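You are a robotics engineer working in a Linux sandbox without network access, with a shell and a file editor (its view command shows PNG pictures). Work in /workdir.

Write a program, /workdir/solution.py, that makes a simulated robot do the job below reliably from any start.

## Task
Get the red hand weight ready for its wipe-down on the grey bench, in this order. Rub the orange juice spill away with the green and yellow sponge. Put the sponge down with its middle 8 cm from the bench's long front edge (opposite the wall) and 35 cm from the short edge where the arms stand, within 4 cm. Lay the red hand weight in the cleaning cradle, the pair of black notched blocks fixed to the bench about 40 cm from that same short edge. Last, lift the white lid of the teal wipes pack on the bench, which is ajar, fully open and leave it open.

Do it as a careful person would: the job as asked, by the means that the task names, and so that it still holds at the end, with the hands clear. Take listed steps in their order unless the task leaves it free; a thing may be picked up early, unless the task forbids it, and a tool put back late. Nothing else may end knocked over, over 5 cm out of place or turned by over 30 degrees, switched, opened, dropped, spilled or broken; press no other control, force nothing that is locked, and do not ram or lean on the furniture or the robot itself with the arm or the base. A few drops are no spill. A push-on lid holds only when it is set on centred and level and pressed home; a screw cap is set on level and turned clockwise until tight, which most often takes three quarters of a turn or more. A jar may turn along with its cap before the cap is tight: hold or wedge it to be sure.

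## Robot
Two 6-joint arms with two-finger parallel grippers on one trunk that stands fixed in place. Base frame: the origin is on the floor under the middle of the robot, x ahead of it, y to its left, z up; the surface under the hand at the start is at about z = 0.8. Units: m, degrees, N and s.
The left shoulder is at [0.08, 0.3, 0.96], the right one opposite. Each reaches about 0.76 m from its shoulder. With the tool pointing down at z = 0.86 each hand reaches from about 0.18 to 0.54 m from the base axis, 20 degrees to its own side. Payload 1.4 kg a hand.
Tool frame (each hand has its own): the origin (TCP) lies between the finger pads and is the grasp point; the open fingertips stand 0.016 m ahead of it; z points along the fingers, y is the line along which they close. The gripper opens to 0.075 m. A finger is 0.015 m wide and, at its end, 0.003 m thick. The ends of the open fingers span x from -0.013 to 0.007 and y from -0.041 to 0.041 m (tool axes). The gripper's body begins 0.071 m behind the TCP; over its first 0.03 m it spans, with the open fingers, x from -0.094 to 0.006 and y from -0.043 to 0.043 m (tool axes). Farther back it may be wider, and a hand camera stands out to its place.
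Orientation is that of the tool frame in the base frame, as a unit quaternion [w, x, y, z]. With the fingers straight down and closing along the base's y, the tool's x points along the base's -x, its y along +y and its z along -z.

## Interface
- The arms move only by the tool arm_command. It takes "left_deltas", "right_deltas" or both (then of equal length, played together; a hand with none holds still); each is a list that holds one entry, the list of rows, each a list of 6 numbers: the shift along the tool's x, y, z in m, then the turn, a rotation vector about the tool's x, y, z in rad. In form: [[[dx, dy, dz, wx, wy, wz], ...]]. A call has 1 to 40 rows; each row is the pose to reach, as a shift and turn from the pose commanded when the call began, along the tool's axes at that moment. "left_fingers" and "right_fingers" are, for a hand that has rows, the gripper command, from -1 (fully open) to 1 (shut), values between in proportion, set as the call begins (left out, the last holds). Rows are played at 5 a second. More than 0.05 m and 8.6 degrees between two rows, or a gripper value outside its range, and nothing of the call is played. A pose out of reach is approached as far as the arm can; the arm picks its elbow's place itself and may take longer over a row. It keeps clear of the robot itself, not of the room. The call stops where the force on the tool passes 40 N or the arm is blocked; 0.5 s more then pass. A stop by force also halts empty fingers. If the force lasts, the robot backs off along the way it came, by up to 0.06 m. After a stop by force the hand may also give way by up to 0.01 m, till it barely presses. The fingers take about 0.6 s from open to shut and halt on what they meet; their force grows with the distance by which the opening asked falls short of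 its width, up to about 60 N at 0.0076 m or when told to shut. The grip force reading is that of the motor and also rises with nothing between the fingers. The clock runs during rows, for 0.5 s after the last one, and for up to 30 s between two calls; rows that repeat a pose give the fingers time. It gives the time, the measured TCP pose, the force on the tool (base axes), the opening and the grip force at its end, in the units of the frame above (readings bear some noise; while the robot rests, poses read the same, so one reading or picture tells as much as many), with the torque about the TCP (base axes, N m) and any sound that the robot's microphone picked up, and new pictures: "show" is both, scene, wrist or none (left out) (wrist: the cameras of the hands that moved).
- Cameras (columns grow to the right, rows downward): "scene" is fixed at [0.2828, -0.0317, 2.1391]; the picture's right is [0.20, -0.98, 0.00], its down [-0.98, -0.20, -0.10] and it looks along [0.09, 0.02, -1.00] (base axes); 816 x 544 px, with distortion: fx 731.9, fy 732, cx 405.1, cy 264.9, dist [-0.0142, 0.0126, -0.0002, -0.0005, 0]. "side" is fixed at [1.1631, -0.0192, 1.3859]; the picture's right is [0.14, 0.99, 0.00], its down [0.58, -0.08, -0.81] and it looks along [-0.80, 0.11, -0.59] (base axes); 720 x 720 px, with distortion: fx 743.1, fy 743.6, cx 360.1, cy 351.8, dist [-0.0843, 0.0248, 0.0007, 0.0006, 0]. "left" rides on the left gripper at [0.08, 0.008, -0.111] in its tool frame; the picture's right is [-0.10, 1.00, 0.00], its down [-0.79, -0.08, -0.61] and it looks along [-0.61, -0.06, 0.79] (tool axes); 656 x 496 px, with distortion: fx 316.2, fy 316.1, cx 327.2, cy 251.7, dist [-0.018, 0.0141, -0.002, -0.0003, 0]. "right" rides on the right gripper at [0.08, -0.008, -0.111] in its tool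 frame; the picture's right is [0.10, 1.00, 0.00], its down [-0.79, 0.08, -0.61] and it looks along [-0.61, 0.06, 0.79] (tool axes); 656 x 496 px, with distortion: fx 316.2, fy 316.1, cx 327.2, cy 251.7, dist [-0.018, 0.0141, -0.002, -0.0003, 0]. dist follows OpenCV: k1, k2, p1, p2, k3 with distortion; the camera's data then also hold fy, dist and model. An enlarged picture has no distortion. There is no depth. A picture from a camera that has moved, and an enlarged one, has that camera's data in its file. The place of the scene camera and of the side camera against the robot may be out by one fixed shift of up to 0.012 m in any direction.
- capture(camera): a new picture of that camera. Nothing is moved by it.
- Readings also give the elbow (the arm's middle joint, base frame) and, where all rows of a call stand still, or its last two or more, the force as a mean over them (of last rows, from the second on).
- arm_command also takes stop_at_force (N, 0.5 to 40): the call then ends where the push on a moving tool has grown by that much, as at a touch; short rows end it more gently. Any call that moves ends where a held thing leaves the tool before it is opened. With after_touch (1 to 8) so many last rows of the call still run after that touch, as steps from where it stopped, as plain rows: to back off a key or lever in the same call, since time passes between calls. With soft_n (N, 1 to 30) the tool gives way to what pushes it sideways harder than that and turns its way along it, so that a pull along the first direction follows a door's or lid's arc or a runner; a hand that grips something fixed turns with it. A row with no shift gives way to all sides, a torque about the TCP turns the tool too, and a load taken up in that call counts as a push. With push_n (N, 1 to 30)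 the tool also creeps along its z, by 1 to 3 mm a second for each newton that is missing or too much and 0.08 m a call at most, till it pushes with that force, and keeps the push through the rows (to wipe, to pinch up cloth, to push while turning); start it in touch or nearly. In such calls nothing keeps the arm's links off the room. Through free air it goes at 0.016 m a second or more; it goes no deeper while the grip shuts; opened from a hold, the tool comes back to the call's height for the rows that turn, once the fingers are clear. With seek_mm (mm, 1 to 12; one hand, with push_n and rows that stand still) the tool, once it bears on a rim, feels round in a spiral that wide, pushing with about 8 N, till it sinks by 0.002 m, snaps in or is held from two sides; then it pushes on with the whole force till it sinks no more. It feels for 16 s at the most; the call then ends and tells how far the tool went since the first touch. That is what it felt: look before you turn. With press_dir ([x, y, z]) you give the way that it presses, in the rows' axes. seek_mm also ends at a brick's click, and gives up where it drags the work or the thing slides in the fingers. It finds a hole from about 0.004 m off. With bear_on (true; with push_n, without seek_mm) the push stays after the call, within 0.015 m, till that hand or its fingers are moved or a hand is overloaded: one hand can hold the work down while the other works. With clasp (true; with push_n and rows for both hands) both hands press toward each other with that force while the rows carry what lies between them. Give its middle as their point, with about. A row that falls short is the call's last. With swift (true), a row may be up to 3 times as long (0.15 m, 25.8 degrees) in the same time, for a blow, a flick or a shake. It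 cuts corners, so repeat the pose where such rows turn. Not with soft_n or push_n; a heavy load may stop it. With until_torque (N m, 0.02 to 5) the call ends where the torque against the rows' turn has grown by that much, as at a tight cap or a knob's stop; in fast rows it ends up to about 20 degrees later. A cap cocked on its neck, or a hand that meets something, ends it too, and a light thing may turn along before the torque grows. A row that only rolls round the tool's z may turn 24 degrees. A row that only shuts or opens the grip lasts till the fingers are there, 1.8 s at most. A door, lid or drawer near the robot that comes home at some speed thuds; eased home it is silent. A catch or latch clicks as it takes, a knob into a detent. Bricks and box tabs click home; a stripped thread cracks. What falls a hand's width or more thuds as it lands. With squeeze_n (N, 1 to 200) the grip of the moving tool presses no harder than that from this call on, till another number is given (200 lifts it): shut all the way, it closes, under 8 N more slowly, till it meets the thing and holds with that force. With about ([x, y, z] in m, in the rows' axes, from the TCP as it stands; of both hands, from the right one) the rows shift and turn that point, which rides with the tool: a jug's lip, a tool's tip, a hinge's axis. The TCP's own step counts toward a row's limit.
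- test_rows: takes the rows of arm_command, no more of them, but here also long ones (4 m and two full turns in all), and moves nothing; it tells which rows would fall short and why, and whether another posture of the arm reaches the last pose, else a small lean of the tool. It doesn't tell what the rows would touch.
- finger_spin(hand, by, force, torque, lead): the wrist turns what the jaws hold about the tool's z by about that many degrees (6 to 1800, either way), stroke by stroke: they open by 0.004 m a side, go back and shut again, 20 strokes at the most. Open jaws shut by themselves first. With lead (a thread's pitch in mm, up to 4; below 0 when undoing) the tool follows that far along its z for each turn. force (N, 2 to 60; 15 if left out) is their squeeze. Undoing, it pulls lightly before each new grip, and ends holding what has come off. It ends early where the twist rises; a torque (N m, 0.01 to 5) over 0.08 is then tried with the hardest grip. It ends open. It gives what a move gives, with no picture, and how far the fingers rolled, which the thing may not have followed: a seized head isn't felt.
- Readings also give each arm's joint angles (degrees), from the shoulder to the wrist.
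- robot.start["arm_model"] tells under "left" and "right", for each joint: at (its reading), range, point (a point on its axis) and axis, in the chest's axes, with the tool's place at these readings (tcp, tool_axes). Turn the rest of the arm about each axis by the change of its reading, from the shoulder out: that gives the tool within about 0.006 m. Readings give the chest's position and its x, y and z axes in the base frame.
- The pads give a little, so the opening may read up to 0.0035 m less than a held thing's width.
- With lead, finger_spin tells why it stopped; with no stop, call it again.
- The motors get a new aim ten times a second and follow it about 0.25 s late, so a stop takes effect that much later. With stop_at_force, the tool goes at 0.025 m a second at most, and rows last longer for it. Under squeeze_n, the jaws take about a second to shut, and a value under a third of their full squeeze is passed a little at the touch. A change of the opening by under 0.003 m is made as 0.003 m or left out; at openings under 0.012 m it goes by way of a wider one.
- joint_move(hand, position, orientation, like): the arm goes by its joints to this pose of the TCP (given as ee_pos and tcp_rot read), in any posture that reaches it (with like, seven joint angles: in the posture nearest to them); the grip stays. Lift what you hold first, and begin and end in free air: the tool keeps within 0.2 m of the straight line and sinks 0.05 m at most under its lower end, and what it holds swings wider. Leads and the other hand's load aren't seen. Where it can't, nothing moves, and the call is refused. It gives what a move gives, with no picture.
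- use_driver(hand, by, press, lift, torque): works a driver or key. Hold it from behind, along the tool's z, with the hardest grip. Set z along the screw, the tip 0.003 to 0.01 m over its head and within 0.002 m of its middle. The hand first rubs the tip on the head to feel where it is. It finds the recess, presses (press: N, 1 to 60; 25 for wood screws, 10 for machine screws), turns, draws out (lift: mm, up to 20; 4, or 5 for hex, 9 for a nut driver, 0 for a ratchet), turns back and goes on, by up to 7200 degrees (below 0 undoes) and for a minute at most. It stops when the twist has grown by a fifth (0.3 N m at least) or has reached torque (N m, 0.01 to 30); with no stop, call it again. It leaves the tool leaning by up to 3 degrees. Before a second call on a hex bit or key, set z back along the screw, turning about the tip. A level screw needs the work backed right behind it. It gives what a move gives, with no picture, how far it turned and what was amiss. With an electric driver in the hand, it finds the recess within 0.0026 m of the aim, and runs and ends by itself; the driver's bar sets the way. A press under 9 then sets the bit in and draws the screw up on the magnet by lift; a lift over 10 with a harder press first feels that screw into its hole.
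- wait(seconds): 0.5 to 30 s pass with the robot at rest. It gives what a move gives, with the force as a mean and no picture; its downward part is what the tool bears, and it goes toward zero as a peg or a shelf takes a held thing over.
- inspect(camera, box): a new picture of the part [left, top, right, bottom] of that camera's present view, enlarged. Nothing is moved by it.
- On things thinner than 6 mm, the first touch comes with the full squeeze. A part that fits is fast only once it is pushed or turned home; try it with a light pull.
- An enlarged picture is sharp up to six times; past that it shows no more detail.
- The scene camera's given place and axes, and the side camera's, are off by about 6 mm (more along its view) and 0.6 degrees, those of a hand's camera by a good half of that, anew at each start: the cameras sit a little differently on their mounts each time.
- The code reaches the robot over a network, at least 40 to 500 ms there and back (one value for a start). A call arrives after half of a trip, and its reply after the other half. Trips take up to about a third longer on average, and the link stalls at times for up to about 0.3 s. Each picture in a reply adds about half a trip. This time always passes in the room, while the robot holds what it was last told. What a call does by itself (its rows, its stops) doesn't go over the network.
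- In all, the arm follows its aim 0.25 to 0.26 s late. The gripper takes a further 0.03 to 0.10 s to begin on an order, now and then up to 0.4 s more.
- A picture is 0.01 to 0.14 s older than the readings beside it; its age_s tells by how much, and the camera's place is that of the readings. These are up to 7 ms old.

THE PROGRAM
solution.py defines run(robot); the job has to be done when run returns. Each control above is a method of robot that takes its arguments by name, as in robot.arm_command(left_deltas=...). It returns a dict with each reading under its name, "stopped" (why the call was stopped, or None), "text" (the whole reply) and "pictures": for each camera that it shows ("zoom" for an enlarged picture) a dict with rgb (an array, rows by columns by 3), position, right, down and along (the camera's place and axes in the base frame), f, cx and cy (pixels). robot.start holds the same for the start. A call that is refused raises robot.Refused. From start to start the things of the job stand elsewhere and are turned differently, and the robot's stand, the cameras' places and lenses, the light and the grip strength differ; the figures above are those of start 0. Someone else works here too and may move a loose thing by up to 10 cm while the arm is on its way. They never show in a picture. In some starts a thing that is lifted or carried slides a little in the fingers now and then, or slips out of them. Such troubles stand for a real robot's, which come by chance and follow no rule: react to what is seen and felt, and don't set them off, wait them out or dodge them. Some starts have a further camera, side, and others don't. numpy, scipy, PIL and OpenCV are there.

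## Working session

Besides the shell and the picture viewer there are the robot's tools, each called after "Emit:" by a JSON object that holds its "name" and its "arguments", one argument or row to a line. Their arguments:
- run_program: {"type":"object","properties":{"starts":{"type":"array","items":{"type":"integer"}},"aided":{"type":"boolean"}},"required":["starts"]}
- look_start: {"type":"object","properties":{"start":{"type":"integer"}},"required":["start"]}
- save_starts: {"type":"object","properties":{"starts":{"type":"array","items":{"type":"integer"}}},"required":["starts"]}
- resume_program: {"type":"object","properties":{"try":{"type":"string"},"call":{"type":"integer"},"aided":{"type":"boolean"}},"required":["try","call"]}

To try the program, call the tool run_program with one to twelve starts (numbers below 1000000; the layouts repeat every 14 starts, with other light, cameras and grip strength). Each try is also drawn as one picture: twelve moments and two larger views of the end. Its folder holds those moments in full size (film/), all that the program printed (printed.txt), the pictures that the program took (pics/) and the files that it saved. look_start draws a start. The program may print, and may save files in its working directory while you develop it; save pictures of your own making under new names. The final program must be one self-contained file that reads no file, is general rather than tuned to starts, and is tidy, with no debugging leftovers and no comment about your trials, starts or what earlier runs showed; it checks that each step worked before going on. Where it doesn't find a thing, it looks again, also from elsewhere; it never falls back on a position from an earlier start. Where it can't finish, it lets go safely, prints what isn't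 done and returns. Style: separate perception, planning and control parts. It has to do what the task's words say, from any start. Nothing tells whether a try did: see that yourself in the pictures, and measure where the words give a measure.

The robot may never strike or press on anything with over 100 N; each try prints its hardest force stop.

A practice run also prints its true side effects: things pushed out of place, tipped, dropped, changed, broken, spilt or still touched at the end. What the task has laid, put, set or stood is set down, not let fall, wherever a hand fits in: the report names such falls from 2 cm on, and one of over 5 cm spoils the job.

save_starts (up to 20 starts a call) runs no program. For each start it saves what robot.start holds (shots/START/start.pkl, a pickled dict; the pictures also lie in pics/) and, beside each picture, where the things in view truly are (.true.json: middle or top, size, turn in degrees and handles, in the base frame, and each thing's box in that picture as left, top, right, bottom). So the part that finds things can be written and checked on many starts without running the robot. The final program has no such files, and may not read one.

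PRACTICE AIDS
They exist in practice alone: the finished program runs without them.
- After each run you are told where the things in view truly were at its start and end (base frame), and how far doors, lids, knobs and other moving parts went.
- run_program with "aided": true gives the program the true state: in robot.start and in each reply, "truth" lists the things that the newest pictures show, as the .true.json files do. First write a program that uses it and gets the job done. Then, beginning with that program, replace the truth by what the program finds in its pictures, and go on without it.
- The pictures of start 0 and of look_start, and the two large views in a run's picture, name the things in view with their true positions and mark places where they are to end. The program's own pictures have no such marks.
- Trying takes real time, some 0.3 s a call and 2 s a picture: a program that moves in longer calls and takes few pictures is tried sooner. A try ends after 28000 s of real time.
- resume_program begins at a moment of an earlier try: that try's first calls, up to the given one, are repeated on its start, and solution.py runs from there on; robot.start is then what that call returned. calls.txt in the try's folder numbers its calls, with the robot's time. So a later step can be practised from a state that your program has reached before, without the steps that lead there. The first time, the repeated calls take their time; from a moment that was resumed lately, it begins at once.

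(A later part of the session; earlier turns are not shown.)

```bash
cd /workdir; cat src/f_job.py
```

```text
# ---------------------------------------------------------------- control: the job

class Job:
    """Looks, does the first step that is still open, and looks again, until all is done."""

    PARKS = {"left": tool_pose([0.3, 0.5, 1.0], 40, 20), "right": tool_pose([0.3, -0.3, 1.02], 0, 20)}
    LOOKOUTS = {"left": tool_pose([0.3, 0.24, 1.08], -25, 0), "right": tool_pose([0.3, -0.16, 1.08], 25, 0)}
    MOST_TRIES, MOST_STAGINGS = 9, 5

    def __init__(self, robot):
        self.link = Link(robot)
        self.left, self.right = Arm(self.link, "left"), Arm(self.link, "right")
        self.cameras = [camera for camera in ("scene", "side") if camera in robot.start["pictures"]]
        self.scene, self.overview, self.stain, self.fallen = None, None, None, None
        self.wipes, self.stagings, self.lid_lifted = 0, 0, False
        self.steps = [("rub the spill away", self.use_sponge), ("put the sponge down at its place", self.use_sponge),
                      ("lay the weight in the cradle", self.cradle_weight), ("open the lid", self.open_lid)]
        self.to_do = self.steps

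    # Looking

    def views(self):
        """Views of the whole bench, each from another place."""
        yield self.overview
        for camera in self.cameras[1:]:
            yield self.link.view(camera)
        for arm in (self.left, self.right):
            arm.go_high(self.LOOKOUTS[arm.side])
            view = arm.view()
            arm.go_high(self.PARKS[arm.side])
            yield view

    def close_view(self, point, radius):
        return self.link.close_view(self.cameras[0], point, radius)

    def survey(self):
        """Finds the things anew, with the arms out of the way."""
        self.overview, things = self.link.view(self.cameras[0]), {}
        for view in self.views():
            if self.scene is None:
                cradle = find_cradle(view)
                bench = None if cradle is None else find_bench(view, cradle)
                if bench is None:
                    continue
                self.scene = Scene(bench, cradle, {}, NO_POINTS)
            for shape in LOOSE:
                T = None if shape in things else find(view, shape, self.scene.space())
                if T is not None:
                    things[shape] = T
            if len(things) == len(LOOSE):
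                self.scene.things = {**things, PACK: facing_arms(things[PACK]), WEIGHT: borne_by(self.scene.cradle, things[WEIGHT])}
                return
        raise Setback("not found: " + ", ".join(shape.name for shape in LOOSE if shape not in things))

    def look_for_spill(self):
        """Looks over the whole bench until the juice is found; once it has been wiped, closely at what is left."""
        scene = self.scene
        covered = [part for shape, T in scene.things.items() for part in shape.at(T)]
        covered.append(np.vstack([apply(lid_pose(scene.things[PACK], angle), LID) for angle in (0, scene.lid)]))
        covered += [apply(arm.pose, arm.points()) for arm in (self.left, self.right) if arm.held]
        if self.stain is None:
            for view in self.views():
                scene.spill = find_spill(view, scene.in_work_area, covered)
                if len(scene.spill):
                    self.stain = scene.spill
                    return
            raise Setback("not found: spill")
        if self.wipes:
            view = self.close_view(self.stain.mean(axis=0), 0.13)
            scene.spill = find_spill(view, lambda point: near_patch(self.stain, point, 0.025), covered)
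            if self.wipes > 4 and len(scene.spill) and np.ptp(scene.spill, axis=0).max() < 0.012:
                scene.spill = NO_POINTS

    def take_stock(self):
        """Gets the hands out of the way, looks at everything, and keeps the steps that are not done.

        What has merely fallen into its place doesn't count as set down there."""
        for arm in (self.left, self.right):
            self.let_go(arm)
        self.survey()
        self.look_for_spill()
        scene = self.scene
        if self.lid_lifted:
            scene.lid = measure_lid(self.close_view(apply(scene.things[PACK], HINGE), 0.11), scene.things[PACK])
        done = [not len(scene.spill), scene.sponge_is_placed() and self.fallen is not SPONGE,
                scene.weight_is_seated() and self.fallen is not WEIGHT, scene.lid > LID_OPEN - 5]
        self.to_do = [step for step, is_done in zip(self.steps, done) if not is_done]

    def sight(self, arm, shape):
        """Makes sure that nothing has been moved, and then finds the hand's true place against a thing."""
        view = self.link.view(self.cameras[0])
        for other, T in self.scene.things.items():
            if has_moved(self.overview, view, other, T):
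                raise Setback(f"the {other.name} has been moved")
        return arm.sight(shape, self.scene.things[shape])

    # Moving

    def approach(self, arm, shape, plan, make_plan):
        """Brings the open hand to just short of a plan's first pose, looking and planning again on the way."""
        for _ in range(3):
            if plan.ease < LEAST_EASE:
                raise Setback(f"the {shape.name} can't be reached")
            arm.set_fingers(max(plan.opening, AROUND_HANDLE))
            arm.travel(far_view(plan.poses[0]), room_of(self.scene))
            self.sight(arm, shape)
            plan = make_plan()
            if plan.ease > LEAST_EASE and abs(arm.model.reach(far_view(plan.poses[0]))[0] - arm.posture).max() < 30:
                break
        else:
            raise Setback(f"the {shape.name} can't be reached")
        for _ in range(3):
            arm.settle(near_view(plan.poses[0]))
            if self.sight(arm, shape) < 0.006:
                break
        if abs(arm.width - plan.opening) > 0.005:
            arm.set_fingers(plan.opening)
        return plan

    def straddle_sponge(self, arm, plan):
        """The open fingers barely clear the sponge, so they are centred just over it, and drawn back if one lands on it."""
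        for _ in range(3):
            arm.settle(plan.entry, 0.008)
            self.sight(arm, SPONGE)
            arm.settle(plan.entry, 0.008, within=0.0015)
            arm.follow(plan.poses[:1], 0.006)
            if arm.sees_unmoved(SPONGE, self.scene.things[SPONGE]):
                return

    def grasp(self, arm, shape, plan):
        if shape is SPONGE:
            self.straddle_sponge(arm, plan)
        else:
            arm.settle(plan.entry, 0.008)
        arm.settle(plan.poses[0], 0.008)
        arm.set_fingers(ON_SPONGE if shape is SPONGE else SHUT)
        if not arm.grips or shape is WEIGHT and arm.width > 0.035:
            arm.set_fingers(plan.opening)
            arm.follow([near_view(plan.poses[0])])
            raise Setback(f"the {shape.name} is not well in the fingers")
        arm.held, arm.hold, arm.taken_at = shape, plan.hold, plan.poses[0]
        self.scene = self.scene.without(shape)

    def set_down(self, arm, place, press):
        arm.carry(place, room_of(self.scene), press)
        arm.check_landed(place)

    def bring_weight(self, arm, make_plan):
        """Takes the weight to where the plan wants it, still holding it there; gives the tool's pose."""
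        plan = self.approach(arm, WEIGHT, make_plan(), make_plan)
        self.grasp(arm, WEIGHT, plan)
        self.set_down(arm, plan.poses[1], press=1)
        return plan.poses[1]

    def stage_weight(self, keep_off, ease):
        """Lays the weight elsewhere, if that promises better than ease for the right arm; tells whether it did."""
        for arm in (self.left, self.right) if self.stagings < self.MOST_STAGINGS else ():
            plan = plan_staging(arm.model, self.right.model, self.scene, keep_off)
            if plan.ease > LEAST_EASE and plan.then.ease >= ease:
                self.stagings += 1
                self.bring_weight(arm, lambda: plan_weight_move(arm.model, self.scene, arm.posture, plan.poses[0]))
                arm.release()
                return True
        return False

    def let_go(self, arm):
        """Sets what the hand still holds back where it came from, or else straight down, and gets the arm out of the way."""
        if arm.held:
            if arm.grips and not self.attempt(lambda: self.set_down(arm, arm.taken_at, press=1)) and arm.grips:
                below = above(arm.pose, BENCH_Z + arm.held.rest - (arm.pose @ arm.hold)[2, 3])
                self.attempt(lambda: arm.drive(*arm.landing(arm.pose, below, 1)))
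            if not arm.grips:
                self.fallen = arm.held
            arm.release()
        arm.go_high(self.PARKS[arm.side])

    # The steps

    def use_sponge(self):
        """Wipes up what is left of the juice and puts the sponge at its goal, or first makes that possible."""
        arm, bare = self.left, self.scene.without(WEIGHT)

        def make_plan(scene=self.scene):
            return plan_sponge(arm.model, scene, arm.posture)

        plan = make_plan()
        freer = make_plan(bare) if plan.ease < GOOD_EASE else plan
        if freer.ease > max(plan.ease, 0) + 0.1 and self.stage_weight(sponge_sweep(arm.model, bare, freer), -math.inf):
            return
        plan = self.approach(arm, SPONGE, plan, make_plan)
        if plan.hold is None:
            self.push_sponge(arm, plan.poses)
            return
        self.grasp(arm, SPONGE, plan)
        place = plan_sponge_put(arm.model, self.scene, arm.hold, self.scene.sponge_goal()).poses[0]
        for press in (4, 6, 8):
            if len(self.scene.spill):
                self.wipe(arm, press)
            arm.carry(place, room_of(self.scene))
            arm.check_grip()
            self.look_for_spill()
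            if not len(self.scene.spill):
                break
        arm.drive(*arm.landing(arm.pose, place, 1.5))
        arm.check_landed(place)
        arm.release()

    @staticmethod
    def push_sponge(arm, poses):
        arm.set_fingers(SHUT)
        arm.follow([above(poses[0], 0.025)])
        arm.settle(poses[0])
        arm.follow(poses[1:], pace=0.006)
        arm.follow([above(backed(arm.pose, 0.02), 0.04)])

    def wipe(self, arm, press):
        poses = plan_wipe(arm.model, self.scene, arm.hold).poses
        self.set_down(arm, poses[0], press)
        self.wipes += 1
        for start, end in zip(poses[::2], poses[1::2]):
            arm.slide([start, end, start], press)
            arm.check_grip()

    def cradle_weight(self):
        """Lays the weight in the cradle, and before letting go mends how far along it lies."""
        arm, seat = self.right, self.scene.cradle @ SEAT

        def make_plan():
            return plan_weight_grasp(arm.model, self.scene, arm.posture)

        ease = make_plan().ease
        if ease < GOOD_EASE and self.stage_weight(NO_POINTS, ease + 0.1):
            return
        place = self.bring_weight(arm, make_plan)
        free_end = -seat[:3, 0] * np.sign(seat[:3, 0] @ place[:3, 0])
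        for _ in range(2):
            hand = apply(arm.pose, hand_points(arm.width))
            overhang = measure_overhang(self.close_view(seat[:3, 3], 0.13), seat, free_end, hand)
            if overhang is None or not 0.009 < abs(overhang) < 0.04:
                break
            place = shifted(place, -overhang * free_end)
            self.set_down(arm, place, press=1)
        arm.release()

    def open_lid(self):
        """Swings the lid over, and presses it on until the fingers meet its stop."""
        arm = max((self.right, self.left), key=lambda arm: plan_lid(arm.model, self.scene).ease)
        plan = plan_lid(arm.model, self.scene)
        if plan.ease < 0:
            raise Setback("the lid can't be reached")
        view, entry, *arc = plan.poses
        arm.set_fingers(SHUT)
        arm.travel(view, room_of(self.scene))
        for _ in range(3):
            if self.sight(arm, PACK) < 0.008:
                break
            arm.settle(view)
        arm.settle(entry)
        arm.settle(arc[0], 0.008)
        self.lid_lifted = True
        arm.follow(arc[1:], pace=0.006)
        for sunk in np.arange(0.008, 0.036, 0.007):
            arm.follow([above(arc[-1], -sunk)], pace=0.005)
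            if arm.pose[2, 3] > arc[-1][2, 3] - sunk + 0.008:
                break
        arm.follow([above(backed(arm.pose, 0.03), 0.035)])

    # The whole

    def attempt(self, action):
        try:
            action()
        except (Setback, self.link.robot.Refused) as setback:
            print("Setback:", setback)
            return False
        return True

    def run(self):
        tries = collections.Counter()
        while any(self.attempt(self.take_stock) for _ in range(3)) and self.to_do:
            name, step = self.to_do[0]
            tries[name] += 1
            if tries[name] > self.MOST_TRIES:
                break
            self.fallen = None
            self.attempt(step)
        print("Not done: " + "; ".join(name for name, _ in self.to_do) if self.to_do else "All done.")


def run(robot):
    Job(robot).run()
```

```bash
cd /workdir; cat src/d_plan.py
```

```text
# ---------------------------------------------------------------- planning

SPONGE_GOAL = np.array([0.35, -0.08, SPONGE.rest])
SEAT = pose([0, 0, CRADLE_SEAT + WEIGHT.rest])
OPEN, AROUND_HANDLE, OFF_HANDLE, ON_SPONGE, SHUT = 0.075, 0.06, 0.044, 0.038, 0.0
SPONGE_TOP = grid(np.linspace(-0.045, 0.045, 4), [-0.03, 0, 0.03], [0.004])
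MOVE_TILTS, MOVE_LEANS = range(8, 36, 9), range(-36, 37, 12)
HOVER = 0.045
LEAST_EASE, GOOD_EASE = 0.04, 0.48


@dataclass
class Scene:
    """Where things are. things maps each loose shape that lies on the bench to its pose."""
    bench: np.ndarray
    cradle: np.ndarray
    things: dict
    spill: np.ndarray
    lid: float = LID_AJAR

    def on_bench(self, point, margin=0.0):
        x, y, _ = apply(inverse(self.bench), [point[0], point[1], BENCH_Z])
        return margin < x < 0.7 and -0.62 < y < -margin

    def space(self):
        """Points over the bench's top, as high as the things on it."""
        return apply(self.bench, grid(np.linspace(-0.008, 0.7, 8), np.linspace(-0.62, 0.008, 8), [0, 0.06]))

    def in_work_area(self, point):
        """On the bench, and not among the other things toward the wall."""
        return self.on_bench(point) and apply(inverse(self.cradle), point)[0] > -0.15

    def sponge_goal(self):
        return apply(self.bench, SPONGE_GOAL)

    def sponge_is_placed(self):
        return lies_flat(self.things[SPONGE]) and np.linalg.norm(self.things[SPONGE][:3, 3] - self.sponge_goal()) < 0.024

    def weight_is_seated(self):
        off = inverse(self.cradle @ SEAT) @ self.things[WEIGHT]
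        return abs(off[0, 3]) < 0.014 and abs(off[1, 3]) < 0.016 and abs(wrap(yaw_of(off), 180)) < 10

    def with_thing(self, shape, T):
        return replace(self, things={**self.things, shape: T})

    def without(self, shape):
        return replace(self, things={other: T for other, T in self.things.items() if other is not shape})


@dataclass
class Plan:
    """Tool poses and how easy they are: 1 is well within reach and clear of everything, 0 is just impossible."""
    ease: float = -math.inf
    poses: tuple = ()
    opening: float = OPEN
    hold: np.ndarray = None
    entry: np.ndarray = None
    tilt: float = 0.0
    lean: float = 0.0
    then: "Plan" = None


def easiest(plans):
    return max(plans, key=lambda plan: plan.ease, default=Plan())


def less(ease, cost):
    """An ease lessened by a share of itself, so that a cost never makes a possible plan impossible."""
    return ease * (1 - cost) if ease > 0 else ease


def hand_points(width):
    """Points over the hand's surface, in the tool frame."""
    fingers = np.vstack([between((x0, width / 2 + y0, 0.016), (x1, width / 2 + y1, -0.06), 7)
                         for x0, x1 in ((0.007, 0.007), (-0.005, -0.08)) for y0, y1 in ((0, 0), (0.003, 0.033))])
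    body = grid(np.linspace(-0.094, 0.006, 4), np.linspace(-1, 1, 4) * max(0.045, width / 2 + 0.033), [-0.065, -0.1])
    wrist = grid([-0.09, 0], [-0.045, 0.045], [-0.15, -0.2])
    camera = apply(pose([0.08, 0, -0.111], rot("y", -38)), grid([-0.013, 0.013], [-0.021, 0, 0.021], [-0.025, 0.003]))
    return np.vstack([fingers, fingers * [1, -1, 1], body, wrist, camera])


class Boxes:
    """Boxes round parts, each given as a frame and points in it."""

    def __init__(self, parts):
        self.frames = np.array([inverse(T @ pose((part.min(axis=0) + part.max(axis=0)) / 2)) for T, part in parts])
        self.halves = np.array([np.ptp(part, axis=0) / 2 for _, part in parts])

    def clearance(self, points):
        """Each point's distance from the nearest box, below zero inside it."""
        beyond = abs(points @ self.frames[:, :3, :3].transpose(0, 2, 1) + self.frames[:, None, :3, 3]) - self.halves[:, None]
        return (np.linalg.norm(np.maximum(beyond, 0), axis=2) + np.minimum(beyond.max(axis=2), 0)).min(axis=0)


def room_of(scene, without=None):
    """What stands on the bench. The parts of the bench beyond the job count as cluttered."""
    parts = [(scene.cradle, grid([-0.6, -0.21], [-0.6, 0.42], [0, 0.125])),
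             (scene.cradle, grid([-0.6, -0.125], [-0.6, 0], [0, 0.02])),
             (scene.cradle, grid([-0.6, 0.14], [-0.6, -0.11], [0, 0.125]))]
    for turn, side in itertools.product((0, 180), (1, -1)):
        half = scene.cradle @ level_pose([0, 0, 0], turn)
        parts.append((half @ pose([0, *NOTCH[1]], rot("x", 28)), grid([0.061 * side, 0.105 * side], [0, 0.042], [-0.015, 0])))
        parts.append((half, grid([0.061 * side, 0.105 * side], [0.045, 0.065], [0, 0.022])))
    parts += [(T, part) for shape, T in scene.things.items() if shape is not without for part in shape.parts]
    if without is not PACK:
        parts.append((lid_pose(scene.things[PACK], scene.lid), LID))
    return Boxes(parts)


def ease_of(arm, room, poses, points):
    """Points far behind the fingertips need more room, as the hand's angle is uncertain; the tips may graze the bench."""
    ease = 1.0
    for T in poses:
        ease = min(ease, arm.reach(T)[1] / 0.025)
        if ease < 0:
            return ease - 1
    behind = np.maximum(0.016 - points[:, 2], 0)
    for T in poses:
        placed = apply(T, points)
        gaps = np.minimum(room.clearance(placed), placed[:, 2] - BENCH_Z + np.maximum(0.006 - 0.1 * behind, 0))
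        ease = min(ease, (gaps / (0.01 + 0.07 * behind)).min())
    return ease


def plan_route(arm, room, start, end, points):
    """Postures from start to end that pass over everything, no higher than is needed."""

    def gap(postures):
        placed = np.vstack([apply(arm.place(q), points) for q in postures])
        return min(room.clearance(placed).min(), placed[:, 2].min() - BENCH_Z)

    straight = list(between(start, end, 30))
    margin = 0.035 if abs(end - start).max() > 25 else np.clip(gap([start, end]) - 0.003, 0.005, 0.035)
    if gap(straight) > margin:
        return straight
    for height in BENCH_Z + np.arange(0.07, 0.31, 0.015):
        over = [arm.raised(q, height) for q in straight]
        if gap(over) > 0.035:
            break
    return [start] + over + [end]


def above(T, height):
    return shifted(T, height * UP)


def far_view(grasp):
    return above(shifted(grasp, 0.02 * grasp[:3, 0] - 0.075 * grasp[:3, 2]), 0.035)


def near_view(grasp):
    return backed(grasp, 0.06)


def taking(grasp):
    return grasp, near_view(grasp), far_view(grasp), above(grasp, HOVER)


def putting(place):
    return place, backed(place, 0.06), above(place, HOVER)


def detour(arm, posture, T):
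    """A small cost for the turning of joints that it takes to get to T."""
    return abs(arm.reach(T)[0] - posture).max() / 1500


def bearing(arm, point):
    return math.degrees(math.atan2(point[1] - arm.base[1], point[0] - arm.base[0]))


def facing(arm, T):
    """A plain posture with the hand over the place of T."""
    return arm.reach(tool_pose(T[:3, 3], bearing(arm, T[:3, 3]), 25))[0]


# The sponge is taken across its width, the hand tilted as far as the spill's distance calls for.

def sponge_grip(tilt, twist=0, lean=0):
    """The tool in the sponge's frame, with the fingertips equally far from both sides."""
    T = tool_pose([-0.02 * tilt / 45, 0, 0.007 + 0.0004 * abs(lean)], twist, tilt, lean)
    return shifted(T, [0, -0.012 * T[1, 2], 0])


def plan_wipe(arm, scene, hold):
    """Pairs of poses for three lanes: beside the juice, and with the sponge's edge carried past it."""
    room, grip = room_of(scene, SPONGE), inverse(hold)
    points = np.vstack([hand_points(ON_SPONGE), apply(hold, SPONGE_TOP)])
    plans = []
    for turn, overlap in itertools.product(range(-60, 61, 12), (0.025, 0.015, 0.005)):
        frame = level_pose([0, 0, BENCH_Z + SPONGE.rest], bearing(arm, scene.spill.mean(axis=0)) + turn)
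        spill = apply(inverse(frame), scene.spill)[:, :2]
        low, high = spill.min(axis=0), spill.max(axis=0)
        lanes = (low[0] + high[0]) / 2 + np.array([0, 1, -1]) * max((high[0] - low[0]) / 2 - 0.045 + 0.8 * overlap, 0.003)
        poses = [frame @ pose([x, y, 0]) @ grip for x in lanes for y in (high[1] + 0.042, low[1] + 0.024 - overlap)]
        ease = ease_of(arm, room, poses[2:] + [above(poses[0], HOVER)], points)
        plans.append(Plan(less(ease, 20 * (0.025 - overlap) + abs(turn) / 800), poses))
    return easiest(plans)


def plan_sponge_put(arm, scene, hold, point):
    room, points = room_of(scene, SPONGE), hand_points(OPEN)
    points = np.vstack([points, apply(hold, SPONGE_TOP)])
    plans = []
    for turn, short in itertools.product(range(-48, 49, 12), (0, 0.01)):
        T = level_pose(point, bearing(arm, point) + turn) @ pose([-short, 0, 0]) @ inverse(hold)
        plans.append(Plan(less(ease_of(arm, room, [T, above(T, HOVER)], points), abs(turn) / 500 + 20 * short), [T]))
    return easiest(plans)


def sponge_tilts(arm, scene):
    """For each tilt of the hand, how easy the rest of the sponge's work is with it."""
    eases = {}
    for tilt in range(10, 51, 5):
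        hold = inverse(sponge_grip(tilt))
        eases[tilt] = plan_sponge_put(arm, scene, hold, scene.sponge_goal()).ease
        if len(scene.spill):
            eases[tilt] = min(eases[tilt], plan_wipe(arm, scene, hold).ease)
    return eases


def plan_sponge_grasp(arm, scene, posture, tilts):
    room, points, plans = room_of(scene, SPONGE), hand_points(OPEN), []
    for (tilt, later), flip in itertools.product(tilts.items(), (0, 180)):
        for twist, lean in itertools.product((0, -7, 7), (0, -5, 5, -10, 10)) if later > 0 else ():
            sponge, plain = scene.things[SPONGE] @ level_pose([0, 0, 0], flip), sponge_grip(tilt)
            T = sponge @ sponge_grip(tilt, twist, lean)
            entry = shifted(T, 0.032 / plain[2, 2] * (sponge @ plain)[:3, 2])
            ease = min(later, ease_of(arm, room, taking(T), points))
            cost = abs(twist) / 35 + abs(lean) / 60 + tilt / 500 + detour(arm, posture, T)
            plans.append(Plan(less(ease, cost), [T], hold=inverse(plain), entry=entry))
    return easiest(plans)


def plan_sponge_turn(arm, scene, posture, tilts):
    """A push with shut fingers on one end of the sponge's near side that swings it round to where it can be taken."""
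    sponge, room, plans = scene.things[SPONGE], room_of(scene, SPONGE), []
    outward = bearing(arm, sponge[:3, 3])
    frame = level_pose(sponge[:3, 3], outward + wrap(yaw_of(sponge) + 90 - outward, 180))
    for end, angle in itertools.product((1, -1), (35, 50, 65)):
        pivot = frame @ pose([0, -0.024 * end, 0])
        after = pivot @ level_pose([0, 0, 0], -0.8 * end * angle) @ inverse(pivot) @ sponge
        if not scene.on_bench(after[:3, 3], 0.025) or room.clearance(apply(after, SPONGE_TOP)).min() < 0:
            continue
        grasp = plan_sponge_grasp(arm, scene.with_thing(SPONGE, after), posture, tilts)
        for tilt in (15, 25, 35, 45, 55):
            touch = np.array([-0.034 - 0.016 * math.sin(math.radians(tilt)), 0.057 * end, 0.008])
            poses = [pivot @ tool_pose(touch - [0.012, 0, 0], 0, tilt)]
            poses += [pivot @ tool_pose(rot("z", -end * a) @ touch, -end * a / 2, tilt) for a in np.linspace(0, angle, 8)]
            ease = ease_of(arm, room, poses[::4] + list(taking(poses[0])), hand_points(SHUT))
            plans.append(Plan(less(min(ease, grasp.ease), angle / 400), poses, then=grasp))
    return easiest(plans)


def plan_sponge_topple(arm, scene):
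    """A push with shut fingers that lays a sponge on its edge flat again, green side up where there is room."""
    sponge, room, plans = scene.things[SPONGE], room_of(scene, SPONGE), []
    for side, tilt, turn in itertools.product((1, -1), range(5, 56, 10), (0, 30, -30)):
        way, top = -side * sponge[:3, 2], sponge[:3, 3] + 0.021 * UP
        after = level_pose([*(top + 0.05 * way)[:2], BENCH_Z + SPONGE.rest], yaw_of(sponge))
        if scene.on_bench(after[:3, 3], 0.02) and room.clearance(apply(after, SPONGE_TOP)).min() > -0.005:
            poses = [backed(tool_pose(top + gone * way, bearing(arm, top) + turn, tilt), 0.016) for gone in (-0.05, 0.025)]
            ease = ease_of(arm, room, [*taking(poses[0]), poses[1]], hand_points(SHUT))
            plans.append(Plan(less(ease, 0.4 * (1 - side) + tilt / 200 + abs(turn) / 200), poses))
    return easiest(plans)


def plan_sponge(arm, scene, posture):
    """A grasp of the sponge, or else a push (a plan without a hold) that prepares for one."""
    if not lies_flat(scene.things[SPONGE]):
        return plan_sponge_topple(arm, scene)
    tilts = sponge_tilts(arm, scene)
    grasp = plan_sponge_grasp(arm, scene, posture, tilts)
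    turn = Plan() if grasp.ease > GOOD_EASE else plan_sponge_turn(arm, scene, posture, tilts)
    return turn if turn.ease > max(LEAST_EASE, 1.5 * grasp.ease) else grasp


def sponge_sweep(arm, scene, plan):
    """Points that the hand and the sponge pass through in all the work that begins with this plan."""
    grasp, held = plan.then or plan, []
    if grasp.hold is not None:
        held += [grasp.poses[0], *plan_sponge_put(arm, scene, grasp.hold, scene.sponge_goal()).poses]
        held += plan_wipe(arm, scene, grasp.hold).poses if len(scene.spill) else []
    return np.vstack([apply(T, hand_points(OPEN)) for T in [*taking(grasp.poses[0]), *plan.poses, *held]]
                     + [apply(T @ grasp.hold, SPONGE_TOP) for T in held])


# The weight is taken by its handle: the hand's tilt along it stays, its lean round it is free.

def weight_grip(T, flip, tilt, lean):
    return backed(T @ tool_pose([0, 0, 0], flip, tilt, lean), 0.002)


def weight_puts(arm, scene, target, tilt, leans):
    room, points = room_of(scene, WEIGHT), hand_points(OFF_HANDLE)
    places = [(lean, weight_grip(target, flip, tilt, lean)) for flip in (0, 180) for lean in leans]
    return [Plan(ease_of(arm, room, putting(T), points), [T], tilt=tilt, lean=lean) for lean, T in places]


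def cradle_puts(arm, scene):
    """For each tilt of the hand, the ways to lay the weight in the cradle."""
    return {tilt: weight_puts(arm, scene, scene.cradle @ SEAT, tilt, range(-55, 56, 5)) for tilt in range(10, 36, 5)}


def flattest(puts, lean):
    """The easiest of these ways for a weight taken with that lean, preferring one that lays it on a flat of its heads."""
    return easiest(replace(put, ease=less(put.ease, abs(wrap(put.lean - lean, 60)) / 150)) for put in puts)


def weight_grasps(arm, scene, tilts, leans):
    """With much lean the fingers open less, or the lower one would meet the bench."""
    room, T = room_of(scene, WEIGHT), scene.things[WEIGHT]
    for lean in leans:
        opening = AROUND_HANDLE if abs(lean) < 28 else OFF_HANDLE
        points, cost = hand_points(opening), abs(lean) / 300 + 12 * (AROUND_HANDLE - opening)
        for flip, tilt in itertools.product((0, 180), tilts):
            grasp = weight_grip(T, flip, tilt, lean)
            ease = ease_of(arm, room, taking(grasp), points)
            if ease > 0:
                yield Plan(less(ease, cost + abs(tilt - 28) / 300), [grasp], opening, inverse(grasp) @ T,
                           backed(grasp, 0.035), tilt, lean)


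def plan_weight_grasp(arm, scene, posture, puts=None):
    """A grasp with which this arm can go on to the cradle; the poses are the grasp and the place."""
    puts = puts or cradle_puts(arm, scene)
    plans = []
    for grasp in weight_grasps(arm, scene, [tilt for tilt in puts if easiest(puts[tilt]).ease > 0], range(-54, 55, 6)):
        put = flattest(puts[grasp.tilt], grasp.lean)
        ease = less(min(grasp.ease, put.ease), detour(arm, posture, grasp.poses[0]))
        plans.append(replace(grasp, ease=ease, poses=grasp.poses + put.poses))
    return easiest(plans)


def plan_weight_move(arm, scene, posture, target, grasps=None):
    """A grasp with which this arm can lay the weight at the target; the poses are the grasp and the place."""
    puts, plans = {tilt: weight_puts(arm, scene, target, tilt, MOVE_LEANS) for tilt in MOVE_TILTS}, []
    for grasp in grasps or weight_grasps(arm, scene, MOVE_TILTS, MOVE_LEANS):
        put = flattest(puts[grasp.tilt], grasp.lean)
        cost = detour(arm, posture, grasp.poses[0]) + detour(arm, arm.reach(grasp.poses[0])[0], put.poses[0])
        plans.append(replace(grasp, ease=less(min(grasp.ease, put.ease), cost), poses=grasp.poses + put.poses))
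    return easiest(plans)


def free_spots(scene, toward, keep_off):
    """Poses for the weight on bare bench, clear of the points keep_off; first those near to an arm and pointing at it.

    Places that would have the weight carried over the pack are left out."""
    room, body = room_of(scene, WEIGHT), grid(np.linspace(-0.083, 0.083, 6), [-0.03, 0.03], [-0.015])
    pack, ends = Boxes([(scene.things[PACK], PACK.parts[0])]), (scene.things[WEIGHT][:3, 3], apply(scene.cradle, SEAT[:3, 3]))
    middles = apply(scene.bench, grid(np.arange(0.05, 0.38, 0.02), np.arange(-0.51, -0.04, 0.02), [WEIGHT.rest]))
    middles = [middle for middle in middles if all(pack.clearance(between(middle, end, 20)).min() > -0.01 for end in ends)]
    spots = itertools.product(middles, (0, 18, -18, 36, -36, 60, -60, 90))
    for middle, turn in sorted(spots, key=lambda spot: np.linalg.norm(spot[0] - toward.base) + abs(spot[1]) / 1500):
        T = level_pose(middle, bearing(toward, middle) + turn)
        points = apply(T, body)
        if (room.clearance(points).min() > 0.02 and all(scene.on_bench(point, 0.008) for point in points)
                and Boxes([(T, part) for part in WEIGHT.parts]).clearance(keep_off).min(initial=1) > 0.012):
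            yield T


def plan_staging(giver, taker, scene, keep_off):
    """A move that lays the weight clear of the points keep_off, if it can be where the taker can bring it to the cradle.

    The plan's pose is the weight's new one; then is the taker's plan."""
    grasps = list(weight_grasps(giver, scene, MOVE_TILTS, MOVE_LEANS))
    puts, plans = cradle_puts(taker, scene), [Plan(then=Plan())]
    for target in itertools.islice(free_spots(scene, taker, keep_off), 120 if grasps else 0):
        move = plan_weight_move(giver, scene, facing(giver, scene.things[WEIGHT]), target, grasps)
        if move.ease > LEAST_EASE:
            onward = plan_weight_grasp(taker, scene.with_thing(WEIGHT, target), facing(taker, target), puts)
            plans.append(Plan(move.ease, [target], then=onward))
            if min(move.ease, onward.ease) > GOOD_EASE + 0.1:
                break
    return max(plans, key=staging_merit)


def staging_merit(plan):
    return min(plan.ease, GOOD_EASE + 0.1) + np.clip(plan.then.ease, 0, GOOD_EASE + 0.1) / 2


# The lid is swung over by the tips of the shut fingers, slipped in under it.

def plan_lid(arm, scene):
    """Poses: a view of the pack, the way in under the lid, and the arc to its stop."""
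    pack, plans = scene.things[PACK], []
    room = room_of(scene, PACK)
    for turn, tilt, last_tilt in itertools.product((0, -15, 15, -30, 30), (58, 50, 42), (35, 48)):
        heading = yaw_of(pack) - 90 + turn
        angles = np.linspace(18, LID_OPEN, 19)
        tips = [apply(lid_pose(pack, angle), [0, np.interp(angle, [60, 110], [0.058, 0.048]), 0]) for angle in angles]
        arc = [backed(tool_pose(tip, heading, swing), 0.016) for tip, swing in zip(tips, np.linspace(tilt, last_tilt, len(tips)))]
        entry = shifted(arc[0], 0.035 * pack[:3, 1])
        poses = [above(shifted(arc[0], 0.075 * pack[:3, 1]), 0.03), entry] + arc
        ease = ease_of(arm, room, poses[:2] + arc[::6] + [above(arc[-1], HOVER)], hand_points(SHUT))
        plans.append(Plan(less(ease, abs(turn) / 75 + (58 - tilt) / 80 + (last_tilt - 35) / 80), poses))
    return easiest(plans)
```

```bash
cd /workdir; cat src/e_arm.py; cat src/a_geom.py
```

```text
# ---------------------------------------------------------------- control: arms and cameras

NO_FORCE = (0.0, 0.0, 0.0)


class Setback(Exception):
    """An action went wrong in a way that a fresh look and another attempt may mend."""


class Link:
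    """The robot and its latest readings."""

    def __init__(self, robot):
        self.robot = robot
        self.readings = dict(robot.start)

    def call(self, control, **arguments):
        reply = getattr(self.robot, control)(**arguments)
        self.readings.update(reply)
        return reply

    def view(self, camera):
        return View(self.call("capture", camera=camera)["pictures"][camera])

    def close_view(self, camera, point, radius):
        """An enlarged view round a point from a fixed camera."""
        picture = self.robot.start["pictures"][camera]
        local = np.array([picture[axis] for axis in ("right", "down", "along")]) @ (point - picture["position"])
        middle = local[:2] / local[2] * picture["f"] + [picture["cx"], picture["cy"]]
        size = np.array(picture["rgb"].shape[1::-1])
        half = np.minimum(radius * picture["f"] / local[2] * size / size.min(), size / 2 - 1)
        middle = np.clip(middle, half, size - 1 - half)
        box = [int(value) for value in (*(middle - half), *(middle + half))]
        return View(self.call("inspect", camera=camera, box=box)["pictures"]["zoom"])


@dataclass
class Leg:
    """Postures to pass through at a pace (m a row), while the tool exerts a force (N, base axes)."""
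    postures: list
    pace: float
    force: tuple = NO_FORCE


class Arm:
    """One arm. Its joints are springs with friction, so each is aimed beyond its goal by what load and friction take."""

    FRICTION = np.array([0.18, 0.65, 0.5, 0.35, 0.3, 0.3])  # degrees
    DRAG = 0.5  # of the push on the bench
    MOST_ROWS = 40

    def __init__(self, link, side):
        self.link, self.side = link, side
        self.model = Kinematics(link.robot.start, side)
        self.aim, self.force, self.bias = self.read_pose, NO_FORCE, np.zeros(6)
        self.mount, self.mount_contrast = find_mount(View(link.robot.start["pictures"][side]), self.pose, self.width)
        self.tilt_doubt = 0.05
        self.held, self.hold, self.taken_at = None, None, None

    def reading(self, name):
        return self.link.readings[f"{self.side}_{name}"]

    @property
    def read_pose(self):
        return pose(self.reading("ee_pos"), Rotation.from_quat(np.roll(self.reading("tcp_rot"), -1)).as_matrix())

    @property
    def pose(self):
        return nudged(self.read_pose, self.model.error)

    @property
    def posture(self):
        return self.model.solve(self.read_pose)[0]

    @property
    def slack(self):
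        """How far the joints rest from their aim, beyond what the force and the known bias account for."""
        return self.model.solve(self.aim)[0] - self.posture - self.model.sag(self.posture, self.force) - self.bias

    @property
    def width(self):
        return self.reading("width")

    @property
    def grips(self):
        return self.width > 0.018 and self.reading("finger_force") > 1.5

    def check_grip(self):
        if not self.grips:
            raise Setback(f"the {self.held.name} has left the fingers")

    def check_landed(self, place):
        self.check_grip()
        if self.pose[2, 3] > place[2, 3] + 0.025:
            raise Setback(f"the {self.held.name} came to rest too high")

    def points(self):
        """The hand and what it holds, in the tool frame."""
        held = self.held.at(self.hold) if self.held else []
        return np.vstack([hand_points(self.width), *held])

    def send(self, targets, opening=None):
        """Plays tool poses as they are, and gives the reason if the robot stopped short."""
        for first in range(0, len(targets), self.MOST_ROWS):
            chunk = targets[first:first + self.MOST_ROWS]
            steps = [inverse(self.aim) @ T for T in chunk]
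            rows = [np.r_[step[:3, 3], Rotation.from_matrix(step[:3, :3]).as_rotvec()].tolist() for step in steps]
            arguments = {f"{self.side}_deltas": [rows]}
            if opening is not None:
                arguments[f"{self.side}_fingers"] = 1 - 2 * opening / OPEN
            stopped = self.link.call("arm_command", **arguments)["stopped"]
            if stopped:
                self.aim, self.force = self.read_pose, NO_FORCE
                return stopped
            self.aim = chunk[-1]
        return None

    def drive(self, *legs):
        """Plays the legs in one call, faster than their pace if that is what it takes."""
        model, posture, lead = self.model, self.posture, self.slack
        aims, paces = [model.solve(self.aim)[0]], []
        for leg in legs:
            for goal in leg.postures:
                lead, posture = np.clip(lead + 3 * (goal - posture), -self.FRICTION, self.FRICTION), goal
                aim = np.clip(goal + model.sag(goal, leg.force) + lead + self.bias, model.low + [1, 1, 12, 1, 1, 1], model.high - 1)
                steps = list(between(aims[-1], aim, 2 + int(abs(aim - aims[-1]).max()))[1:])
                aims += steps
                paces += [leg.pace] * len(steps)
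        poses = [model.forward(q) for q in aims]
        steps = np.array([difference(A, B) for A, B in zip(poses, poses[1:])])
        shifts, turns = np.linalg.norm(steps[:, :3], axis=1), np.linalg.norm(steps[:, 3:], axis=1)
        fewest = np.maximum(shifts / 0.045, turns / 0.135) + 1e-9
        rows = np.maximum(shifts, turns / 5) / paces
        for _ in range(10):
            rows = np.maximum(fewest, rows * min(1, (self.MOST_ROWS - 0.5) / (rows.sum() + 1e-9)))
        way = np.r_[0, np.cumsum(rows)]
        marks = np.linspace(0, way[-1], 1 + math.ceil(way[-1]))[1:]
        self.force = legs[-1].force
        stopped = self.send([model.forward(q) for q in np.column_stack([np.interp(marks, way, joint) for joint in np.transpose(aims)])])
        if stopped:
            raise Setback(stopped)

    def follow(self, poses, pace=0.012):
        """Takes the tool along straight lines through the poses."""
        self.drive(Leg(self.model.line([self.pose, *poses]), pace))

    def slide(self, poses, press):
        """Presses down (N) at the first pose, and goes on through the others against the bench's drag."""
        legs = [Leg(self.model.line([self.pose, poses[0]]), 0.011, -press * UP)]
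        for A, B in zip(poses, poses[1:]):
            way = B[:3, 3] - A[:3, 3]
            legs.append(Leg(self.model.line([A, B]), 0.011, press * (self.DRAG * way / np.linalg.norm(way) - UP)))
        self.drive(*legs)

    def settle(self, T, pace=0.012, within=0.003):
        """Goes to a pose in free air, and mends what is left of the way."""
        for _ in range(3):
            step = difference(self.pose, T)
            if np.linalg.norm(step[:3]) < within and np.linalg.norm(step[3:]) < 0.025:
                break
            self.follow([T], pace)
            self.bias = self.bias + self.slack - np.clip(self.slack, -self.FRICTION, self.FRICTION)

    def travel(self, T, room):
        """Goes to the pose over whatever is in the way."""
        self.drive(Leg(plan_route(self.model, room, self.posture, self.model.reach(T)[0], self.points()), 0.028))

    def go_high(self, T):
        """Goes to a pose well over everything on the bench, and takes up an aim that a stop has left unknown."""
        start, end = self.posture, self.model.solve(T)[0]
        if abs(end - start).max() > 8:
            self.drive(Leg([self.model.raised(q, BENCH_Z + 0.19) for q in between(start, end, 30)] + [end], 0.03))
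        self.bias = np.zeros(6)
        if np.any(abs(self.slack) > self.FRICTION + 1.2):
            self.aim = self.read_pose

    def carry(self, place, room, press=None):
        """Lifts the held thing and takes it to above a place; with press (N), down onto it as well.

        The weight pulls the arm so far off its aim that it counts as blocked when it stands still, so all is one call."""
        model, load = self.model, self.held.newtons * UP
        over = above(place, HOVER)
        rise = model.line([self.pose, above(self.pose, max(0.0, BENCH_Z + self.held.rest + HOVER - (self.pose @ self.hold)[2, 3]))])
        legs = [Leg([self.posture], 0.03, load), Leg(rise, 0.012, load),
                Leg(plan_route(model, room, rise[-1], model.reach(over)[0], self.points()), 0.018, load)]
        self.drive(*legs, *([] if press is None else self.landing(over, place, press)))

    def landing(self, start, place, press):
        """The legs that lower the held thing onto a place, until that has taken its weight and press (N) more."""
        return [Leg(self.model.line([start, above(place, -0.001 * self.held.newtons)]), 0.008, self.held.newtons * UP),
                Leg([self.model.reach(place)[0]], 0.008 + 0.002 * self.held.newtons, -press * UP)]

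    def release(self):
        """Takes all push off the tool, opens, and draws the hand clear the way its fingers allow."""
        self.drive(Leg([self.posture], 0.02))
        shape, self.held = self.held, None
        self.set_fingers(OFF_HANDLE if shape is WEIGHT else OPEN)
        clear = backed(self.pose, 0.055 if shape is WEIGHT else 0.005)
        self.follow([clear, above(clear, 0.035)], pace=0.009)

    def set_fingers(self, opening):
        """Closing on something soft can end the call early, so it is given twice if need be."""
        if self.send([self.aim] * 4, opening):
            self.send([self.aim] * 4, opening)

    def view(self):
        """The hand camera's view, with its place mended by where it shows the open fingers."""
        view = self.link.view(self.side)
        view.frame = self.pose @ inverse(self.read_pose) @ view.frame
        if self.width > 0.055:
            mount, contrast = find_mount(view, self.pose, self.width)
            if contrast > self.mount_contrast:
                self.mount, self.mount_contrast = mount, contrast
        view.frame = self.pose @ self.mount
        return view

    def misplacement(self, shape, T):
        return register(self.view(), self.pose, self.width, shape, T, self.tilt_doubt)

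    def sees_unmoved(self, shape, T):
        step = self.misplacement(shape, T)
        return step is not None and np.linalg.norm(step[:3]) < 0.009

    def sight(self, shape, T):
        """Learns from the hand camera where the tool truly is against a thing at T; gives the size of the correction.

        If the thing can't be made out, the hand looks again from higher up and from either side."""
        start, step = self.pose, self.misplacement(shape, T)
        for aside in (0.0, 0.02, -0.02):
            if step is None:
                self.follow([above(shifted(start, aside * start[:3, 1]), 0.03)])
                step = self.misplacement(shape, T)
        if step is None:
            raise Setback(f"the {shape.name} is not where it was seen")
        self.model.error = difference(self.read_pose, nudged(self.pose, step))
        self.tilt_doubt = 0.018
        return np.linalg.norm(step[:3])
import collections
import itertools
import math
from dataclasses import dataclass, replace

import cv2
import numpy as np
from scipy.optimize import least_squares
from scipy.spatial.transform import Rotation

UP = np.array([0.0, 0.0, 1.0])
BENCH_Z = 0.8
NO_POINTS = np.zeros((0, 3))


# ---------------------------------------------------------------- geometry

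def rot(axis, degrees):
    c, s = math.cos(math.radians(degrees)), math.sin(math.radians(degrees))
    if axis == "x":
        return np.array([[1, 0, 0], [0, c, -s], [0, s, c]])
    if axis == "y":
        return np.array([[c, 0, s], [0, 1, 0], [-s, 0, c]])
    return np.array([[c, -s, 0], [s, c, 0], [0, 0, 1]])


def pose(position=(0, 0, 0), rotation=None):
    T = np.eye(4)
    T[:3, 3] = position
    if rotation is not None:
        T[:3, :3] = rotation
    return T


def level_pose(position, yaw):
    return pose(position, rot("z", yaw))


def inverse(T):
    return pose(-T[:3, :3].T @ T[:3, 3], T[:3, :3].T)


def apply(T, points):
    return np.asarray(points) @ T[:3, :3].T + T[:3, 3]


def shifted(T, shift):
    return pose(T[:3, 3] + shift, T[:3, :3])


def nudged(T, step):
    """T shifted by step[:3] and turned about its own origin by the rotation vector step[3:], in base axes."""
    return pose(T[:3, 3] + step[:3], cv2.Rodrigues(np.array(step[3:], float))[0] @ T[:3, :3])


def difference(A, B):
    """The step that nudges A onto B."""
    return np.r_[B[:3, 3] - A[:3, 3], Rotation.from_matrix(B[:3, :3] @ A[:3, :3].T).as_rotvec()]


def yaw_of(T):
    return math.degrees(math.atan2(T[1, 0], T[0, 0]))


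def wrap(degrees, period=360.0):
    return (degrees + period / 2) % period - period / 2


def grid(xs, ys, zs):
    return np.array(list(itertools.product(xs, ys, zs)), float)


def between(a, b, count):
    return np.linspace(np.asarray(a, float), np.asarray(b, float), count)


def near_patch(rim, point, margin):
    """Whether a point lies, seen from above, within a margin of the convex patch that the rim's points span."""
    hull = cv2.convexHull(np.float32(1000 * rim[:, :2]))
    return cv2.pointPolygonTest(hull, (1000 * point[0], 1000 * point[1]), True) > -1000 * margin


def tool_pose(position, heading, tilt, lean=0):
    """Fingers down, swung by tilt toward the heading, then by lean about the heading's line."""
    return pose(position, rot("z", heading) @ rot("x", lean) @ rot("y", 180 - tilt))


def backed(T, distance):
    """The tool pose T drawn back along its fingers."""
    return shifted(T, -distance * T[:3, 2])


class Kinematics:
    """Closed-form model of one arm. Joints: pan, shoulder, elbow, pitch, swing, roll (degrees).

    error is the step from the tool's pose as read to its pose among the things as the cameras place them."""

    SOFTNESS = np.array([0.72, 0.72, 0.72, 5.73, 5.73, 5.73])  # degrees per N m

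    def __init__(self, start, side):
        model = start["arm_model"][side]
        chest = pose(start["chest position"], np.array(start["chest axes"]).T)
        p = apply(chest, model["point"])
        tool = chest @ pose(model["tcp"], np.array(model["tool_axes"]).T)
        swing_axis = chest[:3, :3] @ model["axis"][5]
        wrist = p[5] + swing_axis * ((p[6] - p[5]) @ swing_axis)
        self.base = np.array([p[0, 0], p[0, 1], p[1, 2]])
        self.lead = np.linalg.norm(p[1] - self.base)
        self.upper, self.fore, self.drop = (np.linalg.norm(b - a) for a, b in ((p[1], p[3]), (p[3], p[4]), (p[4], wrist)))
        bend = math.degrees(math.acos((p[3] - p[1]) @ (p[4] - p[3]) / self.upper / self.fore))
        self.straight = model["at"][3] - bend
        self.tip = tool[:3, :3].T @ (tool[:3, 3] - wrist)
        span = np.array(model["range"])
        self.low = np.array([-140, span[1, 0], self.straight, span[4, 0], span[5, 0] - 90, span[6, 0]])
        self.high = np.array([140, span[1, 1], span[3, 1], span[4, 1], span[5, 1] - 90, span[6, 1]])
        self.error = np.zeros(6)

    def forward(self, q):
        slopes = np.radians([q[1], q[1] + q[2] - self.straight, q[1] + q[2] + q[3]])
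        lengths = np.array([self.upper, self.fore, self.drop])
        wrist = self.base + rot("z", q[0]) @ [self.lead + lengths @ np.sin(slopes), 0, lengths @ np.cos(slopes)]
        R = rot("z", q[0]) @ rot("y", q[1] + q[2] + q[3]) @ rot("x", q[4]) @ rot("z", q[5])
        return pose(wrist + R @ self.tip, R)

    def solve(self, T):
        """Joint angles for a tool pose, and roughly how far (m) it lies within the arm's range."""
        w = T[:3, 3] - T[:3, :3] @ self.tip - self.base
        pan = math.degrees(math.atan2(w[1], w[0]))
        M = rot("z", -pan) @ T[:3, :3]
        pitch = math.atan2(M[0, 2], M[2, 2]) % (2 * math.pi)
        out = math.hypot(w[0], w[1]) - self.lead - self.drop * math.sin(pitch)
        up = w[2] - self.drop * math.cos(pitch)
        cosine = (out ** 2 + up ** 2 - self.upper ** 2 - self.fore ** 2) / (2 * self.upper * self.fore)
        bend = math.acos(min(1.0, max(-1.0, cosine)))
        shoulder = math.atan2(out, up) - math.atan2(self.fore * math.sin(bend), self.upper + self.fore * math.cos(bend))
        shoulder, elbow = math.degrees(shoulder), math.degrees(bend) + self.straight
        swing = -math.degrees(math.asin(min(1.0, max(-1.0, M[1, 2]))))
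        q = np.array([pan, shoulder, elbow, math.degrees(pitch) - shoulder - elbow, swing,
                      math.degrees(math.atan2(M[1, 0], M[1, 1]))])
        room = np.minimum(q - self.low, self.high - q)
        return q, min(self.upper + self.fore - math.hypot(out, up), 0.0015 * room.min() if bend else 0.0)

    def raised(self, q, z):
        """The posture q with the shoulder turned up until the TCP is at least at the height z."""
        x, _, h = rot("z", -q[0]) @ (self.forward(q)[:3, 3] - self.base) - [self.lead, 0, 0]
        turn = math.asin(min(1.0, (z - self.base[2]) / math.hypot(x, h))) - math.atan2(h, x)
        return q - [0, max(0.0, math.degrees(turn)), 0, 0, 0, 0]

    def sag(self, q, force):
        """The turn of the joints' aim with which the TCP exerts a force (N, base axes) and stays where it is."""
        levers = np.array([self.forward(q + turn)[:3, 3] for turn in np.eye(6)]) - self.forward(q)[:3, 3]
        return self.SOFTNESS * (levers @ force) / math.radians(1)

    def reach(self, T):
        return self.solve(nudged(T, -self.error))

    def place(self, q):
        return nudged(self.forward(q), self.error)

    def line(self, poses):
        """Postures along straight lines from the first pose through the others."""
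        postures = []
        for A, B in zip(poses, poses[1:]):
            step = difference(A, B)
            shares = np.linspace(0, 1, 2 + int(np.linalg.norm(step[:3]) / 0.008))[1:]
            postures += [self.reach(nudged(A, share * step))[0] for share in shares]
        return postures
```

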